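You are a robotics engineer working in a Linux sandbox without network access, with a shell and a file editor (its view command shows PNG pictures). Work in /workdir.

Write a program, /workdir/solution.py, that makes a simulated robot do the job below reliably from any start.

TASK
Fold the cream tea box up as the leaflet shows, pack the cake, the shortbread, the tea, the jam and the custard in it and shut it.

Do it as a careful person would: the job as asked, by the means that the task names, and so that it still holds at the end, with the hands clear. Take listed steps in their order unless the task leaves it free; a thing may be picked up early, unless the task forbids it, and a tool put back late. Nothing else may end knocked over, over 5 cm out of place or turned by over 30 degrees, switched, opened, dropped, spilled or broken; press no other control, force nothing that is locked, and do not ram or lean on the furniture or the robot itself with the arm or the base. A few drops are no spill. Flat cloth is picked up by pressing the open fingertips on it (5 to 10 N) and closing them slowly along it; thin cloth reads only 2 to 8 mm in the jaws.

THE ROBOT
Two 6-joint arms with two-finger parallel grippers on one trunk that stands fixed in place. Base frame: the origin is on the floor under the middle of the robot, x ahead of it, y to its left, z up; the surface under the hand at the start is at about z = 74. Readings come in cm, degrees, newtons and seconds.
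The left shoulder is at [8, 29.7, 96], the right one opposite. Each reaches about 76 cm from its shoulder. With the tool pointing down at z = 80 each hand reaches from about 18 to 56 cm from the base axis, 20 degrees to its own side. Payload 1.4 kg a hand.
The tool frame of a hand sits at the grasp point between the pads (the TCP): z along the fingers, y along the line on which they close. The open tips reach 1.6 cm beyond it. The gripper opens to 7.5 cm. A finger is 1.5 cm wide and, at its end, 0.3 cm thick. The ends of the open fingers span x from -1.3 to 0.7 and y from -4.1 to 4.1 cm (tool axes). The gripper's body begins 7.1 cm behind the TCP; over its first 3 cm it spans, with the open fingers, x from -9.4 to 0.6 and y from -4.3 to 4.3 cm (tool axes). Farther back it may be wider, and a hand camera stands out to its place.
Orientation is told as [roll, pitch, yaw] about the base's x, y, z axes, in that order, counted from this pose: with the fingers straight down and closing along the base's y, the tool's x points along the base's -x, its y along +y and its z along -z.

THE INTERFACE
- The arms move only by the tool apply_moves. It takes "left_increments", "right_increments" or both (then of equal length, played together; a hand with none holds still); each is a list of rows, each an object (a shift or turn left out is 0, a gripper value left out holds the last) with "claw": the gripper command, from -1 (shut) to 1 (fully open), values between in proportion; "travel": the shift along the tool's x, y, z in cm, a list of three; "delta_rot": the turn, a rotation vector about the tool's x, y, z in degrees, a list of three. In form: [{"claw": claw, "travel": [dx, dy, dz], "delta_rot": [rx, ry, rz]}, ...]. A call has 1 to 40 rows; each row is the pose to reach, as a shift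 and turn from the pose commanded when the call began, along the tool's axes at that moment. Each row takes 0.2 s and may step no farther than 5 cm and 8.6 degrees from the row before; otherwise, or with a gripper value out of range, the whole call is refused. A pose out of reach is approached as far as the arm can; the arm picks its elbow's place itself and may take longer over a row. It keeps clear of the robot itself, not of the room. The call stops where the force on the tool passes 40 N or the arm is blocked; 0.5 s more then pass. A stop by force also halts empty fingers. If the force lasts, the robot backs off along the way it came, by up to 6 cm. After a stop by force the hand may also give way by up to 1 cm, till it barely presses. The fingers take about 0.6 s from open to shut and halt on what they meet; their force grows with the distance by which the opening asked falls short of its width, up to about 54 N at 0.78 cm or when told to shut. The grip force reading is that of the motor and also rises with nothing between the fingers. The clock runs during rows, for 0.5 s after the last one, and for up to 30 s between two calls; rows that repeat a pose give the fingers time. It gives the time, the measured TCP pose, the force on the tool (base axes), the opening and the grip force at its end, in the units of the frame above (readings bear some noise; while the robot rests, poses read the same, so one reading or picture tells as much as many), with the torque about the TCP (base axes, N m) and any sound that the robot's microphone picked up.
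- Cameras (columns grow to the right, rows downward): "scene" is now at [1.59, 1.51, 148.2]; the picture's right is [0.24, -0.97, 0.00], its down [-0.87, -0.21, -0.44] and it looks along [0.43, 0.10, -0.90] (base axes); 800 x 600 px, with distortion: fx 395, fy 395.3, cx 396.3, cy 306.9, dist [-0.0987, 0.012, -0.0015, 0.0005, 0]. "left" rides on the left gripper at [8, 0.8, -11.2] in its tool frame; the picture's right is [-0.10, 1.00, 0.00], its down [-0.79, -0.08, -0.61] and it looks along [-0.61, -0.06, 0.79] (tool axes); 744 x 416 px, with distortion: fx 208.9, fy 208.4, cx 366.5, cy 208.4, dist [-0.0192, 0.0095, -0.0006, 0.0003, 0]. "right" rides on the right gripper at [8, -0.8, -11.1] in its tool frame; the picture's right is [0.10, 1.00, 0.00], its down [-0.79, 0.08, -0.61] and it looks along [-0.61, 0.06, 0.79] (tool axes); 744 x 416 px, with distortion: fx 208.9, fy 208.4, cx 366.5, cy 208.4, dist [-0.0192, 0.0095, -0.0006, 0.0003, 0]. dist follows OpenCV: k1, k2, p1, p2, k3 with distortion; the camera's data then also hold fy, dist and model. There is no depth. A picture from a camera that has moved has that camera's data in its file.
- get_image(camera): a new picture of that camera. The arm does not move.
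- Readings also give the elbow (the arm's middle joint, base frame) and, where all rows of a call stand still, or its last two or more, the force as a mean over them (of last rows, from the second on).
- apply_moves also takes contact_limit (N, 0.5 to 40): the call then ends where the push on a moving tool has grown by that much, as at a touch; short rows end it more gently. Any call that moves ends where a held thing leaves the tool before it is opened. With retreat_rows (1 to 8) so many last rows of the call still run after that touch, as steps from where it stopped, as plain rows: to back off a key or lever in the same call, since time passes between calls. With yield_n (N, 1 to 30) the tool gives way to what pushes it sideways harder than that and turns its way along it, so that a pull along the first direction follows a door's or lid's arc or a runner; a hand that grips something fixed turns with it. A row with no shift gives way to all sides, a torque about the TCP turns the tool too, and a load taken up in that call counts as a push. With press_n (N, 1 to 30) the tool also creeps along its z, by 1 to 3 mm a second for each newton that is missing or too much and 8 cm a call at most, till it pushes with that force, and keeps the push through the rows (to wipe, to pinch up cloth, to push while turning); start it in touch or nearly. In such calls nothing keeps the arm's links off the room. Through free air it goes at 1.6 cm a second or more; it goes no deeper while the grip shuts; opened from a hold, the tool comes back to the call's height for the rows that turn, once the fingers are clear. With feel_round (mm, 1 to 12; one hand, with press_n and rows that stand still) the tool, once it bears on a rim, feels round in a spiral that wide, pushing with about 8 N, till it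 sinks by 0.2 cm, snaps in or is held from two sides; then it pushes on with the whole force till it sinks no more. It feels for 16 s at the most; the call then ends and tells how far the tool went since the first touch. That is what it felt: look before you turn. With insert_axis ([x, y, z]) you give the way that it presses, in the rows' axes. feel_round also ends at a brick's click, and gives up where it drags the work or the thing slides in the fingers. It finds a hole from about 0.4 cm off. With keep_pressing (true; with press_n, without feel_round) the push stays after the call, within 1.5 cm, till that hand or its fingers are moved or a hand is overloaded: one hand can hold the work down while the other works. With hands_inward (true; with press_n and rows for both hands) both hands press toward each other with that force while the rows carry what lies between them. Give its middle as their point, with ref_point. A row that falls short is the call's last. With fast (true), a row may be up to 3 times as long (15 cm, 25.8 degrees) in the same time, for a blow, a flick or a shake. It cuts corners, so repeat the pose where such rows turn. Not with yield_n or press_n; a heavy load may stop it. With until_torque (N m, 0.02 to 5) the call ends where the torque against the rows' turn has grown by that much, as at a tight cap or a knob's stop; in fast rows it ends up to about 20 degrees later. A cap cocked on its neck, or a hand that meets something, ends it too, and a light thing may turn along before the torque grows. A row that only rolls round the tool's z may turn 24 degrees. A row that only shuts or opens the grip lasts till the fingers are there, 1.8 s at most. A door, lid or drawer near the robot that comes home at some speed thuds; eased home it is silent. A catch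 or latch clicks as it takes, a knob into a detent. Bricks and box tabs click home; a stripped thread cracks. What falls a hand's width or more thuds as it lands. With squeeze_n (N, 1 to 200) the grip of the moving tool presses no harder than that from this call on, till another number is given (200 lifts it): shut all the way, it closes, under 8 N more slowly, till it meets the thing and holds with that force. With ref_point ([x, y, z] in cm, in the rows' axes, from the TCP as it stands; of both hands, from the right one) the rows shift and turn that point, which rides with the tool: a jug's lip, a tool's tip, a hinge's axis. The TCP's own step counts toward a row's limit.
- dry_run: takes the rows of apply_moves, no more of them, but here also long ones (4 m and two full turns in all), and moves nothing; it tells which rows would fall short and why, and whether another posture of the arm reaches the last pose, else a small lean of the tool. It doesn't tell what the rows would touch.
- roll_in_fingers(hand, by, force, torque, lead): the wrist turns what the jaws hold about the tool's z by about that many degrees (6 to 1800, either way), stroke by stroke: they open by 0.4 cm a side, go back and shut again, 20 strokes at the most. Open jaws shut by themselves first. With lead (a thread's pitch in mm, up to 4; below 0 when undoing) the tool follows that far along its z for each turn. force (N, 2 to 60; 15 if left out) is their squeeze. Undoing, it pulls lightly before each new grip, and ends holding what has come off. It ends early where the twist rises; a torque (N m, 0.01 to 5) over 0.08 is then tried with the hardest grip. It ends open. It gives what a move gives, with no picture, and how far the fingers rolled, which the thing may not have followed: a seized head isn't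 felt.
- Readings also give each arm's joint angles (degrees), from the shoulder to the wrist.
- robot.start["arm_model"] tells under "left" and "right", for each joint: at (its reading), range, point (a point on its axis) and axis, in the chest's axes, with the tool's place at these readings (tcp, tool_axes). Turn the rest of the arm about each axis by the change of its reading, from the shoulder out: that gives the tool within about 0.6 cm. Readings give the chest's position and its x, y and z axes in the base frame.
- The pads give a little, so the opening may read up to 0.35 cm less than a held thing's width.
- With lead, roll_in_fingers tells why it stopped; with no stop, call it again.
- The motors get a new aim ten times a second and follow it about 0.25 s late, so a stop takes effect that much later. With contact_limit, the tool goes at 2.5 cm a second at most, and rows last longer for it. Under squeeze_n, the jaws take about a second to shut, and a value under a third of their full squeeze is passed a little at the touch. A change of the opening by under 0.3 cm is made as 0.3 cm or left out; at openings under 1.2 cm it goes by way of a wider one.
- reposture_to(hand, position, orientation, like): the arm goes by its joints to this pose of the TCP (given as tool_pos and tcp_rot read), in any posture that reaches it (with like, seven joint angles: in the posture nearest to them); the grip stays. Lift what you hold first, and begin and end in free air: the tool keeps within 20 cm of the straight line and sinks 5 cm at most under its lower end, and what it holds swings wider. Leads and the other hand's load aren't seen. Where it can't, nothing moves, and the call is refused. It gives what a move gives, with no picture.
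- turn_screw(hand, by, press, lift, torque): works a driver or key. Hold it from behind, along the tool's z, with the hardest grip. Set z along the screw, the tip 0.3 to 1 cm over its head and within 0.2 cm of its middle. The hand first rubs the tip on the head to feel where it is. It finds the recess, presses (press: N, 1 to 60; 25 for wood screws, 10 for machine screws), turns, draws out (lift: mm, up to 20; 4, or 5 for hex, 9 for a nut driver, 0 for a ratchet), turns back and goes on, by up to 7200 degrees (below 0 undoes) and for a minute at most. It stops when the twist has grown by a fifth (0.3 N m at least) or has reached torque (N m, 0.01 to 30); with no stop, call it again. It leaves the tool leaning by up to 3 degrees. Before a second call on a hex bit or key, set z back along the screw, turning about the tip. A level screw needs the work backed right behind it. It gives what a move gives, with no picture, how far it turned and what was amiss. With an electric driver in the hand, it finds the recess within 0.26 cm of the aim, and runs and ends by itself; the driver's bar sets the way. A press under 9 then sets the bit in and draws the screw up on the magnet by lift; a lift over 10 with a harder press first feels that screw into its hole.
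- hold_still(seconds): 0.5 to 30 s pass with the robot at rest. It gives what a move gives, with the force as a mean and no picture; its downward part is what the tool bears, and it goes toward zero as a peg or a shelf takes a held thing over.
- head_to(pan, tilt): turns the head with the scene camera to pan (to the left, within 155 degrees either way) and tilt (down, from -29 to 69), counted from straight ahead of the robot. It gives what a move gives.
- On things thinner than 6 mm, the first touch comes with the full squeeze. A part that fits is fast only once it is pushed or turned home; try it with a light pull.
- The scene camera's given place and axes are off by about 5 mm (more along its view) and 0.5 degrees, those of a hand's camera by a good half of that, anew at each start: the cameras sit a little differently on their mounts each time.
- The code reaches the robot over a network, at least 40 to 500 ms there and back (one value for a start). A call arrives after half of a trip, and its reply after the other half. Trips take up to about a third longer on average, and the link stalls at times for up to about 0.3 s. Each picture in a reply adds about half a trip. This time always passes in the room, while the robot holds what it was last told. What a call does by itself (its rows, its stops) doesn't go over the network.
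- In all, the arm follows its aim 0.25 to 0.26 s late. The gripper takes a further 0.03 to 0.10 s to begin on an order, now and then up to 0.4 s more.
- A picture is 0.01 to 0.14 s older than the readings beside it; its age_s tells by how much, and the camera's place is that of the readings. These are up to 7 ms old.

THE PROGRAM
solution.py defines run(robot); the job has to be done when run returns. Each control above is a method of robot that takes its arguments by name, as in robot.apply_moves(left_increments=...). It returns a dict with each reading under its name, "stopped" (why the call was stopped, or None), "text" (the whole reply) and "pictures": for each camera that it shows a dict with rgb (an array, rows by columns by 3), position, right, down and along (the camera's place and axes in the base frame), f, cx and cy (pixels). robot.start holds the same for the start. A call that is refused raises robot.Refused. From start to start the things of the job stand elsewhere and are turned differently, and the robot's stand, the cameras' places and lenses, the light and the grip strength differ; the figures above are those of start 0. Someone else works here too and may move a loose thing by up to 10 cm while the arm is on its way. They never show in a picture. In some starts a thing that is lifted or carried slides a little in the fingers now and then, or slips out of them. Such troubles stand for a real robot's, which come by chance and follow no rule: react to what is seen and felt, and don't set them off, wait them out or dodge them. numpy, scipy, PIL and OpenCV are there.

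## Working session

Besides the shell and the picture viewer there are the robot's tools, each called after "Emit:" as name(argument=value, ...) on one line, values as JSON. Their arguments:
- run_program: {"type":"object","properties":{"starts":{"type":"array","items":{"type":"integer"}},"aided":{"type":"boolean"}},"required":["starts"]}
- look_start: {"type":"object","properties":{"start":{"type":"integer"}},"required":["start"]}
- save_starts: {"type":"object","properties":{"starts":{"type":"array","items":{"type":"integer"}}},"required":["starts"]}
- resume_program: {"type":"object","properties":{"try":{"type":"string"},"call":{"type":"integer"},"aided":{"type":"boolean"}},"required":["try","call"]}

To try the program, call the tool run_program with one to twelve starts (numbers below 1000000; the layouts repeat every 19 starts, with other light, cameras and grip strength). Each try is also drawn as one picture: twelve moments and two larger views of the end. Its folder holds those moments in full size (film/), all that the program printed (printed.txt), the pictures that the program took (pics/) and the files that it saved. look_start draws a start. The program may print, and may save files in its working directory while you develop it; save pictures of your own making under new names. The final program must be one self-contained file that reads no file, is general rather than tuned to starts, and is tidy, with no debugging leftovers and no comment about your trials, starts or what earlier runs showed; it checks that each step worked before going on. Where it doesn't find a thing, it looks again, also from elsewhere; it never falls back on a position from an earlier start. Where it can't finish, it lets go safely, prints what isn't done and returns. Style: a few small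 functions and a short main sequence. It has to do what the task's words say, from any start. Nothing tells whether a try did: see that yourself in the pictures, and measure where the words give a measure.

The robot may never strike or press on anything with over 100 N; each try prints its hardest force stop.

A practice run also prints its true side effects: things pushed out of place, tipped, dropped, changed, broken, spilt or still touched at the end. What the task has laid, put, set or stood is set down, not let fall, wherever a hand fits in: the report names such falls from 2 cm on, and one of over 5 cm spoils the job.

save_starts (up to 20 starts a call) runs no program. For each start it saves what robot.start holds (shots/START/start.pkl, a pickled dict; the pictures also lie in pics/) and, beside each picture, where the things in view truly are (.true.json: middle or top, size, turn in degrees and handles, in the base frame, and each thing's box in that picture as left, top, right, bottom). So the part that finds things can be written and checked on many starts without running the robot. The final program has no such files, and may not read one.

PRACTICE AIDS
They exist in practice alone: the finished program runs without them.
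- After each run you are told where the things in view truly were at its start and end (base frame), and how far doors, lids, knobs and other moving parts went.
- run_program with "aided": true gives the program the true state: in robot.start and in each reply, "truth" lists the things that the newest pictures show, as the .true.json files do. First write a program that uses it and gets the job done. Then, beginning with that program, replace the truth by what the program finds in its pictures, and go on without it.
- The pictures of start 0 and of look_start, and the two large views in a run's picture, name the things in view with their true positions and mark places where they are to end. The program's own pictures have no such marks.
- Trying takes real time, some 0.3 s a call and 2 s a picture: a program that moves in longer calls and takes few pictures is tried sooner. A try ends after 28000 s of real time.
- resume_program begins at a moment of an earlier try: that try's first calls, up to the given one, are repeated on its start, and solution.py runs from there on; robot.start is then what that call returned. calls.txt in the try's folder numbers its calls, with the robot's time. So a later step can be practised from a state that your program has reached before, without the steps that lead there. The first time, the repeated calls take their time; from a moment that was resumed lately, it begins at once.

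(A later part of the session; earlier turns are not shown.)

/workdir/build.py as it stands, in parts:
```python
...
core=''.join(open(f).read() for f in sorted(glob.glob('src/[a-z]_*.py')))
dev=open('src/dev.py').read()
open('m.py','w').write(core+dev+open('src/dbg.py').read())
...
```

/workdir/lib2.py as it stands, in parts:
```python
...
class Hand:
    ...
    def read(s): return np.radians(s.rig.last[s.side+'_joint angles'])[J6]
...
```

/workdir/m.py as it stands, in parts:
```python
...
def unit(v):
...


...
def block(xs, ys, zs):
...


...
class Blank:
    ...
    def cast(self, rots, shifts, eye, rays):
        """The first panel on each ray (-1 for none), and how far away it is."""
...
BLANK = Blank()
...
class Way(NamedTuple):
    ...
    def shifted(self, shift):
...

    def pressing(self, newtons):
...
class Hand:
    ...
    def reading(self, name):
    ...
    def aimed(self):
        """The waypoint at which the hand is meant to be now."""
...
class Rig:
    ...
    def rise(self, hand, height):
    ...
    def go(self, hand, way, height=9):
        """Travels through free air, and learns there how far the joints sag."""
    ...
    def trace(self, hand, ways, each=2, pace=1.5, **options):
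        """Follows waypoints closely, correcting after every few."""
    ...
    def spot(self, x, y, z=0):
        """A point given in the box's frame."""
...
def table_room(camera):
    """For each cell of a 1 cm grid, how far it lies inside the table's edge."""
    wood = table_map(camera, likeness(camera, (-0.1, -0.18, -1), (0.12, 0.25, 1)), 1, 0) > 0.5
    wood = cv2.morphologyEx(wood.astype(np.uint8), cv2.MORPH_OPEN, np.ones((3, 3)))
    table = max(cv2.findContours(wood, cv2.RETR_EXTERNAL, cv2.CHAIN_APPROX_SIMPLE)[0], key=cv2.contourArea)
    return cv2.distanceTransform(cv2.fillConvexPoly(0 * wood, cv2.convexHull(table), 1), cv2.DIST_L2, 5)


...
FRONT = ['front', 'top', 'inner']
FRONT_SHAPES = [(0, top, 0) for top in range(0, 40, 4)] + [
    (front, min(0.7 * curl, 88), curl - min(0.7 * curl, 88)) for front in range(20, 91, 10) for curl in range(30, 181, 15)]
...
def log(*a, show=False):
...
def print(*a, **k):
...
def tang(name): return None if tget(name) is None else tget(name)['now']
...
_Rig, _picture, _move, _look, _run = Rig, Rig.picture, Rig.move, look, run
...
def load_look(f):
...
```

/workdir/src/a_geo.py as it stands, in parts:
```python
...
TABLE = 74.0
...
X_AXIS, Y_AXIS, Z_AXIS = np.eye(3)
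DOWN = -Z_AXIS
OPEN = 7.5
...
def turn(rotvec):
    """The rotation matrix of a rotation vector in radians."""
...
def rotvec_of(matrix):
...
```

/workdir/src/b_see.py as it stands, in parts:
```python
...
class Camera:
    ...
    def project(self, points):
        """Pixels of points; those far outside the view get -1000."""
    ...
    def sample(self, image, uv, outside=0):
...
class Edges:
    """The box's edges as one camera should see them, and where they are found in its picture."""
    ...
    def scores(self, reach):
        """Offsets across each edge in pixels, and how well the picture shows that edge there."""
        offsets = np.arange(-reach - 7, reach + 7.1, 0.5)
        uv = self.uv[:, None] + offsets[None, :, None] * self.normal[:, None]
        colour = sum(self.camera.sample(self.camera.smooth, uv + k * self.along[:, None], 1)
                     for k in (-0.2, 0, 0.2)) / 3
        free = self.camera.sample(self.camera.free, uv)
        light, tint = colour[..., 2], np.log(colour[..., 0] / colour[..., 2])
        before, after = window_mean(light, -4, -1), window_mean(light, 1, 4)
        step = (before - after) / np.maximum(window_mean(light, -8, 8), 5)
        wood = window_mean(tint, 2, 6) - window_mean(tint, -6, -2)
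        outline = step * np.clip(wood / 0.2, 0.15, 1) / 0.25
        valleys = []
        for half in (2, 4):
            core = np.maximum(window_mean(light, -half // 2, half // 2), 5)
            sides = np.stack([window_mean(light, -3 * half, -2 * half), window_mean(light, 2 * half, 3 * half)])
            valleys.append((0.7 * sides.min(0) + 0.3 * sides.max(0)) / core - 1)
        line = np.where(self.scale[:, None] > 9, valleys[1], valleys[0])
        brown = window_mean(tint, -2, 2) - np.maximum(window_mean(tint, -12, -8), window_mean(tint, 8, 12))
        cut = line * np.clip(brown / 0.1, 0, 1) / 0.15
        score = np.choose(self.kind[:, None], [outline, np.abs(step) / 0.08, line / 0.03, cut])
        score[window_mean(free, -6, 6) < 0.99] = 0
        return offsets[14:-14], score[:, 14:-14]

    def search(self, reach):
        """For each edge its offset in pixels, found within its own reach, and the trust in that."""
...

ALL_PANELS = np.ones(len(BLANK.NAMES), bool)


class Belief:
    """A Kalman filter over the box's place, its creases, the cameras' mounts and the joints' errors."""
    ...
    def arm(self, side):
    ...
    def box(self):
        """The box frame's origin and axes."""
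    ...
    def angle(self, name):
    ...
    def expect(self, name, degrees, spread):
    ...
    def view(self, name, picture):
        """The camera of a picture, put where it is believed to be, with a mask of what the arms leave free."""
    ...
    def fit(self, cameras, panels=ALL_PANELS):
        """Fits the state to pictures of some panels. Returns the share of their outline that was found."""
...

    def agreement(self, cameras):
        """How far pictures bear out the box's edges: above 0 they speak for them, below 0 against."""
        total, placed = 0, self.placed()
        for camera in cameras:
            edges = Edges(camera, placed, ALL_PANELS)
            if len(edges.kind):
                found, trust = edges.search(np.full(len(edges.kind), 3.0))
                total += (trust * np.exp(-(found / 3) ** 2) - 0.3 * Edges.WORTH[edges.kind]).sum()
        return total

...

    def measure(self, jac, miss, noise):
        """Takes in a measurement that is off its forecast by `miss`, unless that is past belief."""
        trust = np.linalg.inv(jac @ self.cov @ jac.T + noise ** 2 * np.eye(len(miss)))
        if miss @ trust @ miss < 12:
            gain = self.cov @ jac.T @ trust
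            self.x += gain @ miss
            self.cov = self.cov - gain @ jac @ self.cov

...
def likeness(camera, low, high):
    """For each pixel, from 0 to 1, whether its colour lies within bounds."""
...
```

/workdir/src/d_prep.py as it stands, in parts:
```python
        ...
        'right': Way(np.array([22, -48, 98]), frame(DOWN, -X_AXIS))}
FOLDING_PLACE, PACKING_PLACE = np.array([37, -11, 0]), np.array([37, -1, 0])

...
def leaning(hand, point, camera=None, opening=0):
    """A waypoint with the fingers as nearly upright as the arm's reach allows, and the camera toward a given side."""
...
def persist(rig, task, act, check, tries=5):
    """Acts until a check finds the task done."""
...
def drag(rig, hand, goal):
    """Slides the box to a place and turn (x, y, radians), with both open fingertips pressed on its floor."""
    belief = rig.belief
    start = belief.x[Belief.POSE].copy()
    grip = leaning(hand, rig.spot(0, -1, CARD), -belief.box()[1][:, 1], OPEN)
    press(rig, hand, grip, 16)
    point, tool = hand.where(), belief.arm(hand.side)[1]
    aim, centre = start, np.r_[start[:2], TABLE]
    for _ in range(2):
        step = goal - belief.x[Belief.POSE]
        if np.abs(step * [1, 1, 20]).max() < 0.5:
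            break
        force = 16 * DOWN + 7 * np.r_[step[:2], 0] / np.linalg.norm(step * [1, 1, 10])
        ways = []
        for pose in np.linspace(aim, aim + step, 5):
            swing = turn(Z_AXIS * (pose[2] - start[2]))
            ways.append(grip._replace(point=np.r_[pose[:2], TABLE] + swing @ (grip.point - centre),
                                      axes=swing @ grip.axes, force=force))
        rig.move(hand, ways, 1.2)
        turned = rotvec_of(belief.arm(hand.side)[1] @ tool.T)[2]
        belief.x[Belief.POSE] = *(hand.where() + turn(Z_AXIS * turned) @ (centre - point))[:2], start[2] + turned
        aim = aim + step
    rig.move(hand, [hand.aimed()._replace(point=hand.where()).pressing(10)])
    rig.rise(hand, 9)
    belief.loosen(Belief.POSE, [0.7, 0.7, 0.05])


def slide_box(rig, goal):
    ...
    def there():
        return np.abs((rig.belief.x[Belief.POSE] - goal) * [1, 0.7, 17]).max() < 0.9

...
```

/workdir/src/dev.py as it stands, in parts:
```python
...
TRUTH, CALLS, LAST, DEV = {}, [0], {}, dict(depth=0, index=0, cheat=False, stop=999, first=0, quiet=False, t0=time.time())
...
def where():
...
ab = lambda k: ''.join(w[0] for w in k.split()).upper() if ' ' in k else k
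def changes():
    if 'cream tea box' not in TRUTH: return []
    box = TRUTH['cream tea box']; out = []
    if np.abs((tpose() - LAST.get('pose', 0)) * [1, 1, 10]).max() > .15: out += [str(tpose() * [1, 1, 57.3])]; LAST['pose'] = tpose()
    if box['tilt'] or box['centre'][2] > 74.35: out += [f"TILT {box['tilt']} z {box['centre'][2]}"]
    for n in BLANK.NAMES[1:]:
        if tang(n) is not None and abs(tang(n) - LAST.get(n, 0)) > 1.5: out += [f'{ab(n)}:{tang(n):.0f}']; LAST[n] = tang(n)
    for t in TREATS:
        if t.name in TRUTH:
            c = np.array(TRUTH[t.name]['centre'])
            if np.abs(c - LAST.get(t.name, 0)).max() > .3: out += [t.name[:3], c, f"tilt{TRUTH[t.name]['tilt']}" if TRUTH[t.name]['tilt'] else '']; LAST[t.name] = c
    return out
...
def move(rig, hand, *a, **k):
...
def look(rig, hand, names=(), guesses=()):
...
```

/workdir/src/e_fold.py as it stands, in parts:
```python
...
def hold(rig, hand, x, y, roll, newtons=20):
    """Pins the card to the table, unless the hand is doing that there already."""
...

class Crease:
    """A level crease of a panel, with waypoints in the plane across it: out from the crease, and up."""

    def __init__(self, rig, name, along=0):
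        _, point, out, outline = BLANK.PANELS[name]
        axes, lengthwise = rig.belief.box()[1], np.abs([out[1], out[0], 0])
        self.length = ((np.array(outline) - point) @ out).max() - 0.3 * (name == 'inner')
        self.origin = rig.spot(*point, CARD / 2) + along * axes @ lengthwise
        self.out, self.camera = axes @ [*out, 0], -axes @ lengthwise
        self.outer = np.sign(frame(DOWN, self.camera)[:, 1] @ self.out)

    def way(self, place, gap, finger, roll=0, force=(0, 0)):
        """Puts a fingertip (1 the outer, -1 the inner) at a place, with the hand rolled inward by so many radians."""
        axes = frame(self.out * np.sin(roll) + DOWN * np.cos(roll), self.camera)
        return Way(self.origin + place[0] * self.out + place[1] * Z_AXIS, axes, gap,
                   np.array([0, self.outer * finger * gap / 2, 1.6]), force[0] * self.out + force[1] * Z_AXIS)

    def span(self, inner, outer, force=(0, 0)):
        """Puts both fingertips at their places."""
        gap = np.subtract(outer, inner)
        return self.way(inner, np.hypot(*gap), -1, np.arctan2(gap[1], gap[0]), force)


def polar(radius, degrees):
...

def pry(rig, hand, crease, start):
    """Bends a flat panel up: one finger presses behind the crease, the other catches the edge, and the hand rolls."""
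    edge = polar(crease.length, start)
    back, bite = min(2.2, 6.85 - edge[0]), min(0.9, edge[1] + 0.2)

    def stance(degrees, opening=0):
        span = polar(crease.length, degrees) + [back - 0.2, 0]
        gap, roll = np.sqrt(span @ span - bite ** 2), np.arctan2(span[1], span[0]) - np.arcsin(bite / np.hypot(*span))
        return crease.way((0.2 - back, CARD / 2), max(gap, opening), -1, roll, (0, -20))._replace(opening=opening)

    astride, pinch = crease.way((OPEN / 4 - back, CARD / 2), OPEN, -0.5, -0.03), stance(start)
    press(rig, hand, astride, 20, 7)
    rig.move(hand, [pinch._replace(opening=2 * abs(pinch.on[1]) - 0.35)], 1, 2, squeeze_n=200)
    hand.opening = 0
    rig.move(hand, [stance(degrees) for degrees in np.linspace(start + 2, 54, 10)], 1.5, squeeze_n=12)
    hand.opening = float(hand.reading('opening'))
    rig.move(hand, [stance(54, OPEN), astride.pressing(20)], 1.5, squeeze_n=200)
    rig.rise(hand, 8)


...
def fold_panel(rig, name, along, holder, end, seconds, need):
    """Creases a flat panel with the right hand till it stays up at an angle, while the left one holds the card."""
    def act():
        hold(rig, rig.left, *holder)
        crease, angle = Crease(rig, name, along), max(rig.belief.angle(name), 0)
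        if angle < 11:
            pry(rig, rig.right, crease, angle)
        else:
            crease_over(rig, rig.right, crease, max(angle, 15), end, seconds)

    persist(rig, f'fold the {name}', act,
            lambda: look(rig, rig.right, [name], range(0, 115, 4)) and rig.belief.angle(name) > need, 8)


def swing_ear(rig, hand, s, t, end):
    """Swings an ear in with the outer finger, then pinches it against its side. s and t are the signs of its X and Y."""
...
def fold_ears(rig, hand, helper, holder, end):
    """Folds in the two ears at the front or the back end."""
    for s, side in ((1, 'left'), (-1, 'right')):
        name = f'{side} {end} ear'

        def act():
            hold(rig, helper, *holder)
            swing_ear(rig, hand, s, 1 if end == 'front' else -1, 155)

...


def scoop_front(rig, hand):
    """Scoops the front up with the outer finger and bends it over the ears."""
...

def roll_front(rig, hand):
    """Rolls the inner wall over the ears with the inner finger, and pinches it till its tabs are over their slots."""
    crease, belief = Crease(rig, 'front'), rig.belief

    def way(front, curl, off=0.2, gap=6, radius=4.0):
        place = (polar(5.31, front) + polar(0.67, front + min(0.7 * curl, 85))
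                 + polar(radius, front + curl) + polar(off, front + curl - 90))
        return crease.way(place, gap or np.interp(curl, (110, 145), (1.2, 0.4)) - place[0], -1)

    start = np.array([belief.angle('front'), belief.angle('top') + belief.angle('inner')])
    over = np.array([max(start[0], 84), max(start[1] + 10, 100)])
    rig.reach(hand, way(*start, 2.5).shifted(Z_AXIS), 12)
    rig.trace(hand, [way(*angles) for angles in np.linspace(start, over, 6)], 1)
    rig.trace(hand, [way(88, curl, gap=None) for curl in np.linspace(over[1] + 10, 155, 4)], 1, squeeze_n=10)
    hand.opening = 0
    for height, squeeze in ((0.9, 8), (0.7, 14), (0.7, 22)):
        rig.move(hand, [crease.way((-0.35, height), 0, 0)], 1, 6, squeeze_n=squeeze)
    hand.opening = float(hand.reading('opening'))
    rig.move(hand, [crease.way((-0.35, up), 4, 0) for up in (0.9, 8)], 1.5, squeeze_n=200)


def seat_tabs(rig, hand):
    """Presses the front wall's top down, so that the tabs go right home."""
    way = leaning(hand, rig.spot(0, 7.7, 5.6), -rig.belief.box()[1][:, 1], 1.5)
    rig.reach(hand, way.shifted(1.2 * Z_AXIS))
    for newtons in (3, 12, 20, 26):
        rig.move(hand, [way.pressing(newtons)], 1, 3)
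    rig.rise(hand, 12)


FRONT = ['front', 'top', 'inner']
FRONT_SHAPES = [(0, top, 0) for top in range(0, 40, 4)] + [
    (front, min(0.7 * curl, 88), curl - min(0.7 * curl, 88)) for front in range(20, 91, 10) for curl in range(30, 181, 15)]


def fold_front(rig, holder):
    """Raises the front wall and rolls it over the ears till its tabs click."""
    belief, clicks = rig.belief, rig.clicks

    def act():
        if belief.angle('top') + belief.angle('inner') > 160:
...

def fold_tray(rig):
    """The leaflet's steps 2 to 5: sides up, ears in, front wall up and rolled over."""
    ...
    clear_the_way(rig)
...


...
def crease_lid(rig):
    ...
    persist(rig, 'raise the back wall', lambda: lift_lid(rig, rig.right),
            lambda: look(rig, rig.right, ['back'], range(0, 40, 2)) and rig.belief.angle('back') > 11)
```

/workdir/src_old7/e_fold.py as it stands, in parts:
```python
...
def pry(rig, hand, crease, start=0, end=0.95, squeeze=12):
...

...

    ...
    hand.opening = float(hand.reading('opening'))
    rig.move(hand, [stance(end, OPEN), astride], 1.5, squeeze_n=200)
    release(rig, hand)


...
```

View /workdir/v/a.png

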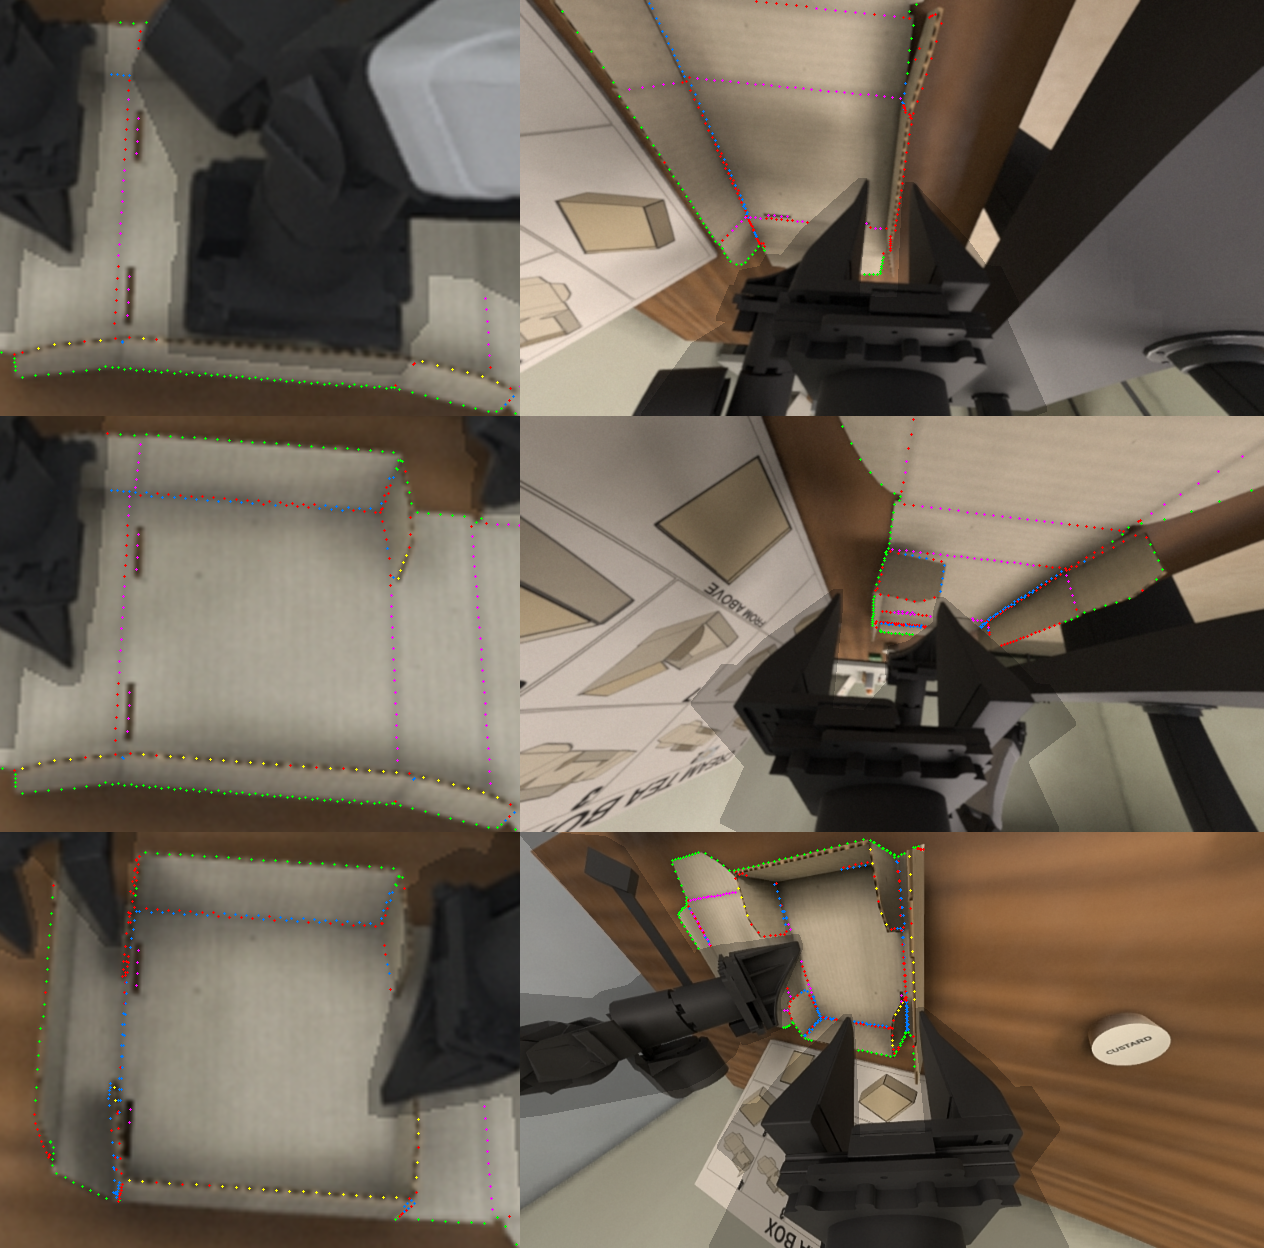

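```bash
cd /workdir && python3 - <<'E'
s=open('src/b_see.py').read()
old=s[s.index("    def agreement(self, cameras):"):s.index("    def measure(self")]
new='''    def agreement(self, camera, wood):
        """How far a picture bears out the box's edges, less the card that is expected on rays which meet bare wood."""
        placed = self.placed()
        edges, covered = Edges(camera, placed, ALL_PANELS), BLANK.cast(*placed[:2], camera.eye, wood)[0] >= 0
        if not len(edges.kind):
            return 0
        found, trust = edges.search(np.full(len(edges.kind), 3.0))
        return (trust * np.exp(-(found / 3) ** 2) - MISS * Edges.WORTH[edges.kind]).sum() - WOOD * covered.sum()

    def bare_wood(self, camera):
        """Rays, about 1 cm apart, on which a picture shows the table round the box."""
        points = self.box()[0] + block(np.arange(-22., 28), np.arange(-40., 26), [0])
        plain = cv2.erode(likeness(camera, *WOOD_COLOUR) * camera.free, np.ones((5, 5)))
        return unit(points[camera.sample(plain, camera.project(points)[None])[0] > 0.5] - camera.eye)

    def scan(self, cameras, names, guesses):
        """Fits the state to pictures, given only that some creases' angles are near one of many guesses."""
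        creases = [BLANK.NAMES.index(name) for name in names]
        moved, cov = BLANK.moved_by[:, creases].any(1), self.cov.copy()
        self.fit(cameras, ~moved)
        self.cov, merits, views = cov, [], [(camera, self.bare_wood(camera)) for camera in cameras]
        for guess in guesses:
            self.x[np.add(creases, 2)] = np.radians(guess)
            merits.append(sum(self.agreement(*view) for view in views))
        self.merits = merits
        for name, degrees in zip(names, np.atleast_1d(guesses[np.argmax(merits)])):
            self.expect(name, degrees, 3)
        return self.fit(cameras), max(merits)

'''
s=s.replace(old,new)
s=s.replace("ALL_PANELS = np.ones(len(BLANK.NAMES), bool)\n","ALL_PANELS = np.ones(len(BLANK.NAMES), bool)\nWOOD_COLOUR = (-0.1, -0.18, -1), (0.12, 0.25, 1)\nMISS, WOOD = 0.5, 1\n")
s=s.replace("line / 0.03, cut])","line / 0.03, np.maximum(cut, np.abs(step) / 0.2)])")
open('src/b_see.py','w').write(s)
s=open('src/d_prep.py').read()
s=s.replace("likeness(camera, (-0.1, -0.18, -1), (0.12, 0.25, 1))","likeness(camera, *WOOD_COLOUR)")
open('src/d_prep.py','w').write(s)
E
python3 build.py && OMP_NUM_THREADS=1 python3 t14.py 064_start9
cat > t15.py <<'E'
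from m import *
from m import _look
import sys
d=f'runs/{int(sys.argv[1]):03d}_start{sys.argv[2]}'
for c in sys.argv[3:]:
    rig,names,guesses,pics=load_look(f'{d}/look_{int(c):04d}.pkl');b=rig.belief
    if names==FRONT: guesses=FRONT_SHAPES
    it=iter(pics);rig.picture=lambda n:b.view(*next(it));_look(rig,rig.left,names,guesses);m=np.array(b.merits)
    print(c,[tang(n) for n in names],*[f'{np.round(guesses[i])}:{m[i]:.0f}' for i in (np.argsort(-m)[:8] if len(names)>1 else range(len(m)))])
E
python3 t15.py 64 9 200 215 285 298 309 326
```

```text
! 064_9_0160 0.48 -557 1.3s [0.5 0.8 1.1] LS:14/83
! 064_9_0184 0.48 -665 2.0s [0.6 0.9 1.3] RS:16/90
! 064_9_0200 0.68 34 1.4s [0.6 0.9 1.4] RS:87/97 RFE:-11/3 RBE:-11/0
! 064_9_0228 0.71 28 1.7s [0.6 0.8 1.5] RS:83/71 RBE:87/24
! 064_9_0285 0.74 -672 1.1s [0.5 1.  0.9] LFE:85/1 RS:83/71
! 064_9_0326 0.57 42 3.2s [0.7 1.  0.7] front:86/91 top:36/17 inner:103/10 back:10/-1 RS:88/73
! 064_9_0347 0.72 93 2.4s [0.5 1.5 0.6] front:14/31 top:30/49 inner:69/30 RFE:82/96
! 064_9_0372 0.79 194 2.9s [0.5 1.  0.9] front:23/19 top:30/47 inner:69/13
! 064_9_0383 0.81 190 3.1s [0.5 1.  0.9] front:24/21 top:30/45 inner:69/13
! 064_9_0394 0.87 198 4.6s [0.6 1.1 0.8] front:25/19 top:30/70 inner:69/35
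! 064_9_0408 0.87 204 2.4s [0.5 1.  0.7] front:25/20 top:30/70 inner:69/35
! 064_9_0420 0.87 200 2.7s [0.5 1.  0.7] front:25/20 top:30/70 inner:69/35
12 of 21
200 [87.4] 0:-186 4:-184 8:-184 12:-182 16:-177 20:-175 24:-154 28:-153 32:-141 36:-111 40:-99 44:-95 48:-70 52:-66 56:-46 60:-27 64:-9 68:30 72:27 76:18 80:3 84:22 88:17 92:-5 96:-2 100:34 104:15 108:2 112:0
215 [85.6] -10:-1806 -5:-1803 0:-1800 5:-1792 10:-1804 15:-1800 20:-1801 25:-1801 30:-1803 35:-1803 40:-1801 45:-1800 50:-1799 55:-1798 60:-1799 65:-1799 70:-1797 75:-1795 80:-1790 85:-1786 90:-1787 95:-1793 100:-1796 105:-1796 110:-1797 115:-1798 120:-1796
285 [84.9] -10:-693 -5:-686 0:-672 5:-680 10:-684 15:-678 20:-678 25:-678 30:-678 35:-678 40:-680 45:-681 50:-679 55:-680 60:-680 65:-678 70:-678 75:-678 80:-676 85:-673 90:-673 95:-674 100:-675 105:-677 110:-678 115:-680 120:-681
298 [82.2] -10:15 -5:22 0:34 5:37 10:43 15:44 20:47 25:51 30:48 35:48 40:47 45:47 50:48 55:49 60:51 65:53 70:53 75:53 80:53 85:51 90:50 95:52 100:51 105:50 110:50 115:49 120:50
309 [50.8, 26.1, 4.2] [50. 21.  9.]:106 [50. 31. 14.]:85 [50 88 92]:82 [50 88 77]:73 [50 88 62]:72 [50. 42. 18.]:71 [50 88 47]:66 [40. 31. 14.]:65
326 [86.4, 35.6, 103.0] [90. 21.  9.]:42 [90. 74. 32.]:37 [90. 42. 18.]:36 [90. 63. 27.]:35 [90. 52. 22.]:33 [90 88 92]:32 [90. 31. 14.]:32 [90. 84. 36.]:31
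```

```bash
cd /workdir && python3 - <<'E'
s=open('src/b_see.py').read()
s=s.replace('''        found, trust = edges.search(np.full(len(edges.kind), 3.0))
        return (trust * np.exp(-(found / 3) ** 2) - MISS''','''        reach = 1.5 + 0.3 * np.linalg.norm(edges.slopes, axis=1)
        found, trust = edges.search(reach)
        return (trust * np.exp(-(found / reach) ** 2) - MISS''')
s=s.replace('''        points = self.box()[0] + block(np.arange(-22., 28), np.arange(-40., 26), [0])
        plain = cv2.erode(likeness(camera, *WOOD_COLOUR) * camera.free, np.ones((5, 5)))
        return unit(points[camera.sample(plain, camera.project(points)[None])[0] > 0.5] - camera.eye)
''','''        points = self.box()[0] + block(np.arange(-22., 28), np.arange(-40., 26), [0])
        uv, rays = camera.project(points)[None], unit(points - camera.eye)
        tint = np.log(camera.smooth[..., 0] / camera.smooth[..., 2])
        tint, free = (camera.sample(cv2.erode(image, np.ones((5, 5))), uv)[0] for image in (tint, camera.free))
        card = (free > 0.99) & (BLANK.cast(*self.placed()[:2], camera.eye, rays)[0] >= 0)
        return rays[(free > 0.99) & (tint > (np.percentile(tint[card], 35) + 0.45 if card.any() else np.inf))]
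''')
s=s.replace("MISS, WOOD = 0.5, 1","MISS, WOOD = 0.4, 1")
open('src/b_see.py','w').write(s)
E
python3 build.py && OMP_NUM_THREADS=1 python3 t14.py 064_start9;python3 t15.py 64 9 200 215 228 285 298 309 326
```

```text
! 064_9_0200 0.69 105 0.8s [0.6 0.9 1.4] RS:87/71 RFE:-11/2 RBE:-11/0
! 064_9_0228 0.74 141 0.8s [0.6 0.9 1.5] RS:83/71 RBE:87/3
! 064_9_0285 0.74 190 1.3s [0.5 1.  0.9] LFE:85/1 RS:83/71
! 064_9_0326 0.57 105 2.0s [0.7 1.  0.7] front:86/91 top:36/17 inner:103/10 back:10/-1 RS:88/73
! 064_9_0372 0.79 273 2.7s [0.5 1.  0.9] front:23/19 top:30/47 inner:69/13
! 064_9_0383 0.88 271 3.7s [0.6 1.1 0.8] front:24/19 top:30/70 inner:69/35
! 064_9_0394 0.87 279 2.4s [0.6 1.1 0.8] front:25/19 top:30/70 inner:69/35
! 064_9_0408 0.87 283 2.5s [0.5 1.  0.7] front:25/20 top:30/70 inner:69/35
! 064_9_0420 0.87 280 2.4s [0.5 1.  0.7] front:25/20 top:30/70 inner:69/35
9 of 21
200 [87.4] 0:-11 4:-8 8:-8 12:-6 16:-8 20:-8 24:7 28:6 32:22 36:35 40:40 44:42 48:47 52:49 56:52 60:52 64:72 68:105 72:102 76:83 80:53 84:62 88:58 92:46 96:47 100:74 104:55 108:45 112:44
215 [85.6] -10:164 -5:170 0:178 5:187 10:169 15:174 20:174 25:174 30:174 35:174 40:179 45:179 50:180 55:184 60:184 65:185 70:187 75:190 80:195 85:199 90:197 95:193 100:188 105:187 110:186 115:185 120:185
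228 [86.6] -10:130 -5:136 0:137 5:141 10:137 15:133 20:131 25:134 30:129 35:129 40:129 45:128 50:128 55:128 60:129 65:129 70:132 75:133 80:133 85:135 90:134 95:132 100:129 105:127 110:127 115:127 120:128
285 [84.9] -10:164 -5:167 0:190 5:175 10:168 15:174 20:174 25:173 30:173 35:174 40:173 45:172 50:173 55:174 60:174 65:177 70:177 75:178 80:183 85:185 90:185 95:184 100:182 105:180 110:180 115:177 120:176
298 [82.2] -10:94 -5:100 0:109 5:112 10:115 15:118 20:118 25:119 30:118 35:118 40:117 45:117 50:118 55:119 60:121 65:122 70:123 75:124 80:124 85:123 90:121 95:121 100:121 105:120 110:120 115:119 120:119
309 [50.8, 26.1, 4.2] [50. 21.  9.]:170 [50. 31. 14.]:153 [50 88 92]:149 [50. 42. 18.]:141 [50 88 77]:137 [40. 31. 14.]:135 [50 88 62]:133 [50 88 47]:126
326 [86.4, 35.6, 103.0] [90. 21.  9.]:105 [90. 42. 18.]:92 [90. 84. 36.]:90 [90 88 92]:90 [90. 31. 14.]:90 [90 88 47]:89 [90. 74. 32.]:89 [90 88 77]:88
```

```bash
cd /workdir && python3 - <<'E'
s=open('src/b_see.py').read()
old=s[s.index("        reach = 1.5 + 0.3 * np.linalg.norm(edges.slopes"):s.index("    def bare_wood")]
s=s.replace(old,'''        scale = np.linalg.norm(edges.slopes, axis=1)
        reach, apart = 1.5 + 0.3 * scale, (edges.uv - edges.uv[:, None]) @ [1, 1j] / (edges.normal @ [1, 1j])[:, None]
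        crowd = ((np.abs(apart.real) < reach[:, None]) * np.maximum(1 - np.abs(apart.imag) / scale[:, None], 0)).sum(1)
        found, trust = edges.search(reach)
        return ((trust * np.exp(-(found / reach) ** 2) - MISS * Edges.WORTH[edges.kind]) / crowd).sum() - WOOD * covered.sum()

''')
open('src/b_see.py','w').write(s)
E
python3 build.py && OMP_NUM_THREADS=1 python3 t14.py 064_start9;python3 t15.py 64 9 200 228 285 298 326
```

```text
! 064_9_0200 0.69 42 1.7s [0.6 0.9 1.4] RS:87/71 RFE:-11/2 RBE:-11/0
! 064_9_0298 0.71 54 1.5s [0.5 1.1 0.9] RS:83/72 RFE:82/75
! 064_9_0326 0.57 40 7.1s [0.7 1.  0.7] front:86/91 top:36/17 inner:103/10 back:10/-1 RS:88/73
! 064_9_0372 0.89 110 9.2s [0.5 1.1 0.8] front:23/17 top:30/70 inner:69/35
! 064_9_0383 0.88 117 6.8s [0.6 1.1 0.8] front:24/19 top:30/70 inner:69/35
! 064_9_0394 0.87 120 5.7s [0.6 1.1 0.8] front:25/19 top:30/70 inner:69/35
! 064_9_0408 0.87 122 7.1s [0.5 1.  0.7] front:25/20 top:30/70 inner:69/35
! 064_9_0420 0.87 121 4.4s [0.5 1.  0.7] front:25/20 top:30/70 inner:69/35
8 of 21
200 [87.4] 0:-26 4:-23 8:-23 12:-21 16:-22 20:-22 24:-7 28:-8 32:-1 36:12 40:16 44:17 48:21 52:22 56:24 60:28 64:36 68:42 72:41 76:39 80:32 84:35 88:33 92:35 96:35 100:35 104:30 108:26 112:26
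228 [86.6] -10:57 -5:59 0:60 5:61 10:60 15:61 20:60 25:61 30:59 35:59 40:58 45:58 50:58 55:58 60:58 65:58 70:60 75:61 80:62 85:63 90:62 95:61 100:60 105:59 110:58 115:58 120:58
285 [84.9] -10:61 -5:64 0:71 5:70 10:68 15:69 20:69 25:68 30:68 35:68 40:67 45:67 50:67 55:68 60:68 65:70 70:71 75:72 80:75 85:76 90:76 95:76 100:75 105:73 110:73 115:71 120:71
298 [82.2] -10:28 -5:33 0:42 5:46 10:50 15:52 20:53 25:53 30:52 35:52 40:51 45:51 50:51 55:51 60:52 65:52 70:54 75:54 80:54 85:54 90:52 95:52 100:52 105:52 110:52 115:52 120:52
326 [86.4, 35.6, 103.0] [90. 21.  9.]:40 [90. 63. 27.]:40 [90. 84. 36.]:39 [90 88 92]:39 [90 88 47]:39 [90. 74. 32.]:39 [90. 42. 18.]:39 [90. 52. 22.]:38
```

```bash
cd /workdir && python3 - <<'E'
s=open('src/e_fold.py').read()
s=s.replace('''class Crease:''','''def inspect(rig, hand, y, names, guesses):
    """Draws a hand back to where it hides nothing, and measures creases. Returns the sum of their angles."""
    rig.go(hand, leaning(hand, rig.spot(1, y, 12), -X_AXIS, hand.opening), 10)
    look(rig, hand, names, guesses)
    return sum(map(rig.belief.angle, names))


class Crease:''',1)
s=s.replace("def pry(rig, hand, crease, start):","def pry(rig, hand, crease, start, end=54):")
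s=s.replace("np.linspace(start + 2, 54, 10)","np.linspace(start + 2, end, 10)").replace("[stance(54, OPEN), astride","[stance(end, OPEN), astride")
s=s.replace('''    persist(rig, f'fold the {name}', act,
            lambda: look(rig, rig.right, [name], range(0, 115, 4)) and rig.belief.angle(name) > need, 8)''','''    aside = -15 if 'side' in name else -34
    persist(rig, f'fold the {name}', act, lambda: inspect(rig, rig.right, aside, [name], range(0, 115, 4)) > need, 8)''')
s=s.replace('''    for s, side in ((1, 'left'), (-1, 'right')):
        name = f'{side} {end} ear\'''','''    t = 1 if end == 'front' else -1
    for s, side in ((1, 'left'), (-1, 'right')):
        name = f'{side} {end} ear\'''')
s=s.replace("swing_ear(rig, hand, s, 1 if end == 'front' else -1, 155)","swing_ear(rig, hand, s, t, 155)")
s=s.replace('''        persist(rig, f'fold the {name}', act,
                lambda: look(rig, hand, [name], range(-10, 125, 5)) and rig.belief.angle(name) > 65)''','''        persist(rig, f'fold the {name}', act, lambda: inspect(rig, hand, 16 * t, [name], range(-15, 115, 5)) > 65)''')
old=s[s.index("def roll_front"):s.index("def fold_tray")]
new='''def roll_front(rig, hand):
    """Rolls the inner wall over the ears with the inner finger, while the outer one comes to back the front wall."""
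    crease, belief = Crease(rig, 'front'), rig.belief

    def way(front, curl, off=0.2, push=0):
        place = (polar(5.31, front) + polar(0.67, front + min(0.7 * curl, 85))
                 + polar(4.1, front + curl) + polar(off, front + curl - 90))
        gap = min(6, np.interp(curl, (110, 145), (1.4, 0.4)) - place[0]) if curl > 100 else 6
        return crease.way(place, gap, -1, force=(0, -push))

    start = np.array([belief.angle('front'), belief.angle('top') + belief.angle('inner')])
    upright = np.array([max(start[0], 76), max(start[1] + 8, 42)])
    rig.reach(hand, way(*start, 2.5).shifted(Z_AXIS), 12)
    rig.trace(hand, [way(*angles) for angles in np.linspace(start, upright, 3)], 1)
    rig.trace(hand, [way(np.interp(curl, (60, 130), (78, 87)), curl, push=3)
                     for curl in np.arange(155, upright[1] + 5, -14)[::-1]], 1, squeeze_n=10)


def lock_tabs(rig, hand):
    """Pinches the walls together, so that the tabs are over their slots, and wipes the inner wall down."""
    crease, hand.opening = Crease(rig, 'front'), 0
    for height, squeeze in ((1.5, 8), (1.3, 16), (1.3, 30), (0.8, 30)):
        if hand.reading('opening') > 0.95:
            rig.move(hand, [crease.way((-0.35, height), 0, 0)], 1, 6, squeeze_n=squeeze)
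    for newtons in (12, 20, 28):
        rig.move(hand, [crease.way((-0.35, 0.3), 0, 0, force=(0, -newtons))], 1, 3, squeeze_n=15)
    hand.opening = float(hand.reading('opening'))
    rig.move(hand, [crease.way(place, gap, 1) for place, gap in (((0.4, 1), 1.5), ((0.9, 1.5), 7), ((0.9, 8), 7))], 1.5,
             squeeze_n=200)


def seat_tabs(rig, hand):
    """Presses the front wall's top down, so that the tabs go right home."""
    way = leaning(hand, rig.spot(0, 7.6, 5.6), rig.belief.box()[1][:, 1], 1.5)
    rig.reach(hand, way.shifted(1.2 * Z_AXIS))
    for newtons in (3, 12, 20, 26):
        rig.move(hand, [way.pressing(newtons)], 1, 3)
    rig.rise(hand, 10)


FRONT = ['front', 'top', 'inner']
FRONT_SHAPES = [(0, top, 0) for top in range(0, 30, 5)] + [(90, 90, 90)] + [
    (front, 0.6 * curl, 0.4 * curl) for front in range(20, 91, 10) for curl in range(20, 150, 15)]


def fold_front(rig, holder):
    """Raises the front wall and rolls it over the ears till its tabs click."""
    belief, hand, clicks = rig.belief, rig.left, rig.clicks

    def act():
        hold(rig, rig.right, *holder)
        slope = sum(map(belief.angle, FRONT))
        if slope < 55:
            return scoop_front(rig, hand)
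        if slope < 255:
            roll_front(rig, hand)
            lock_tabs(rig, hand)
        if slope > 255 or rig.clicks > clicks:
            seat_tabs(rig, hand)

    persist(rig, 'lock the front wall', act,
            lambda: inspect(rig, hand, 16, FRONT, FRONT_SHAPES) > 255 and rig.clicks > clicks, 9)
    for name in FRONT + ['left side', 'right side', 'left front ear', 'right front ear']:
        belief.expect(name, 90, 0.5)


def lift_front_edge(rig, holder):
    """Pries the front's free edge off the table, so that a finger will get under it."""
    def act():
        hold(rig, rig.right, *holder)
        pry(rig, rig.left, Crease(rig, 'inner', -2.3), max(rig.belief.angle('top'), 0), 62)

    persist(rig, 'lift the front edge', act, lambda: inspect(rig, rig.left, 22, ['top'], range(0, 40, 3)) > 6.5)


'''
s=s.replace(old,new)
s=s.replace('''lambda: look(rig, rig.right, ['back'], range(0, 40, 2)) and rig.belief.angle('back') > 11)''','''lambda: inspect(rig, rig.right, -36, ['back'], range(0, 40, 2)) > 11)''')
open('src/e_fold.py','w').write(s)
s=open('src/d_prep.py').read()
old=s[s.index("    aim, centre = start, np.r_"):s.index("    rig.move(hand, [hand.aimed()._replace(point=hand.where()).pressing(10)])")]
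new='''    aim, centre = start, np.r_[start[:2], TABLE]
    for _ in range(4):
        step = goal - belief.x[Belief.POSE]
        if np.abs(step * [1, 1, 20]).max() < 0.4:
            break
        push, ways = np.r_[step[:2], 0] / np.linalg.norm(step * [1, 1, 10]), []
        for pose in np.linspace(aim, aim + step, 5):
            swing = turn(Z_AXIS * (pose[2] - start[2]))
            ways.append(grip._replace(point=np.r_[pose[:2], TABLE] + swing @ (grip.point - centre),
                                      axes=swing @ grip.axes, force=16 * DOWN + 10 * push))
        rig.move(hand, ways, 1.2)
        turned = rotvec_of(belief.arm(hand.side)[1] @ tool.T)[2]
        place = hand.where() - FINGERS_GIVE * push + turn(Z_AXIS * turned) @ (centre - point)
        belief.x[Belief.POSE], aim = (*place[:2], start[2] + turned), aim + step
'''
s=s.replace(old,new).replace("FOLDING_PLACE, PACKING_PLACE =","FINGERS_GIVE = 0.45\nFOLDING_PLACE, PACKING_PLACE =")
s=s.replace("* [1, 0.7, 17]).max() < 0.9","* [1, 0.7, 17]).max() < 1")
open('src/d_prep.py','w').write(s)
s=open('src/dev.py').read()
s=s.replace("""abs(tang(n) - LAST.get(n, 0)) > 1.5: out += [f'{ab(n)}:{tang(n):.0f}']""","""abs(tang(n) - LAST.get(n, 0)) > (.4 if n in FRONT and tang('inner') > 80 else 1.5): out += [f'{ab(n)}:{tang(n):.0f}']""")
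open('src/dev.py','w').write(s)
E
python3 build.py cheat=1 64:9:22 && timeout 500 python3 t6.py 9 | tail -30
```

```text
resume 064_start9 call 298
  shor [31. 14.]->[34. 30.] lean 0 roll 0 room 2.1;  jam [53. 17.]->[28. 23.] lean 0 roll 0 room 2.1;The box is folded, packed and shut.

start 9 robot s 1096 cpu 25
(15, 'pry') 0.2 right.r1-beam
 (15, 'crease_over') 1.5 right.r1-beam
 (26, 'hold') 2.3 left-table
 (27, 'hold') -0.4 left-table
 (27, 'pry') -0.3 right.r1-beam
 (28, 'hold') -0.3 left-table

max y of low hand by x: {20: 1.3, 25: 4.5, 30: 14.7, 35: 16.6, 40: 16.2, 45: 16.5, 50: 5.5, 55: -99.0}
```

```bash
cd /workdir && python3 build.py cheat=1
```

```text
(no output)
```

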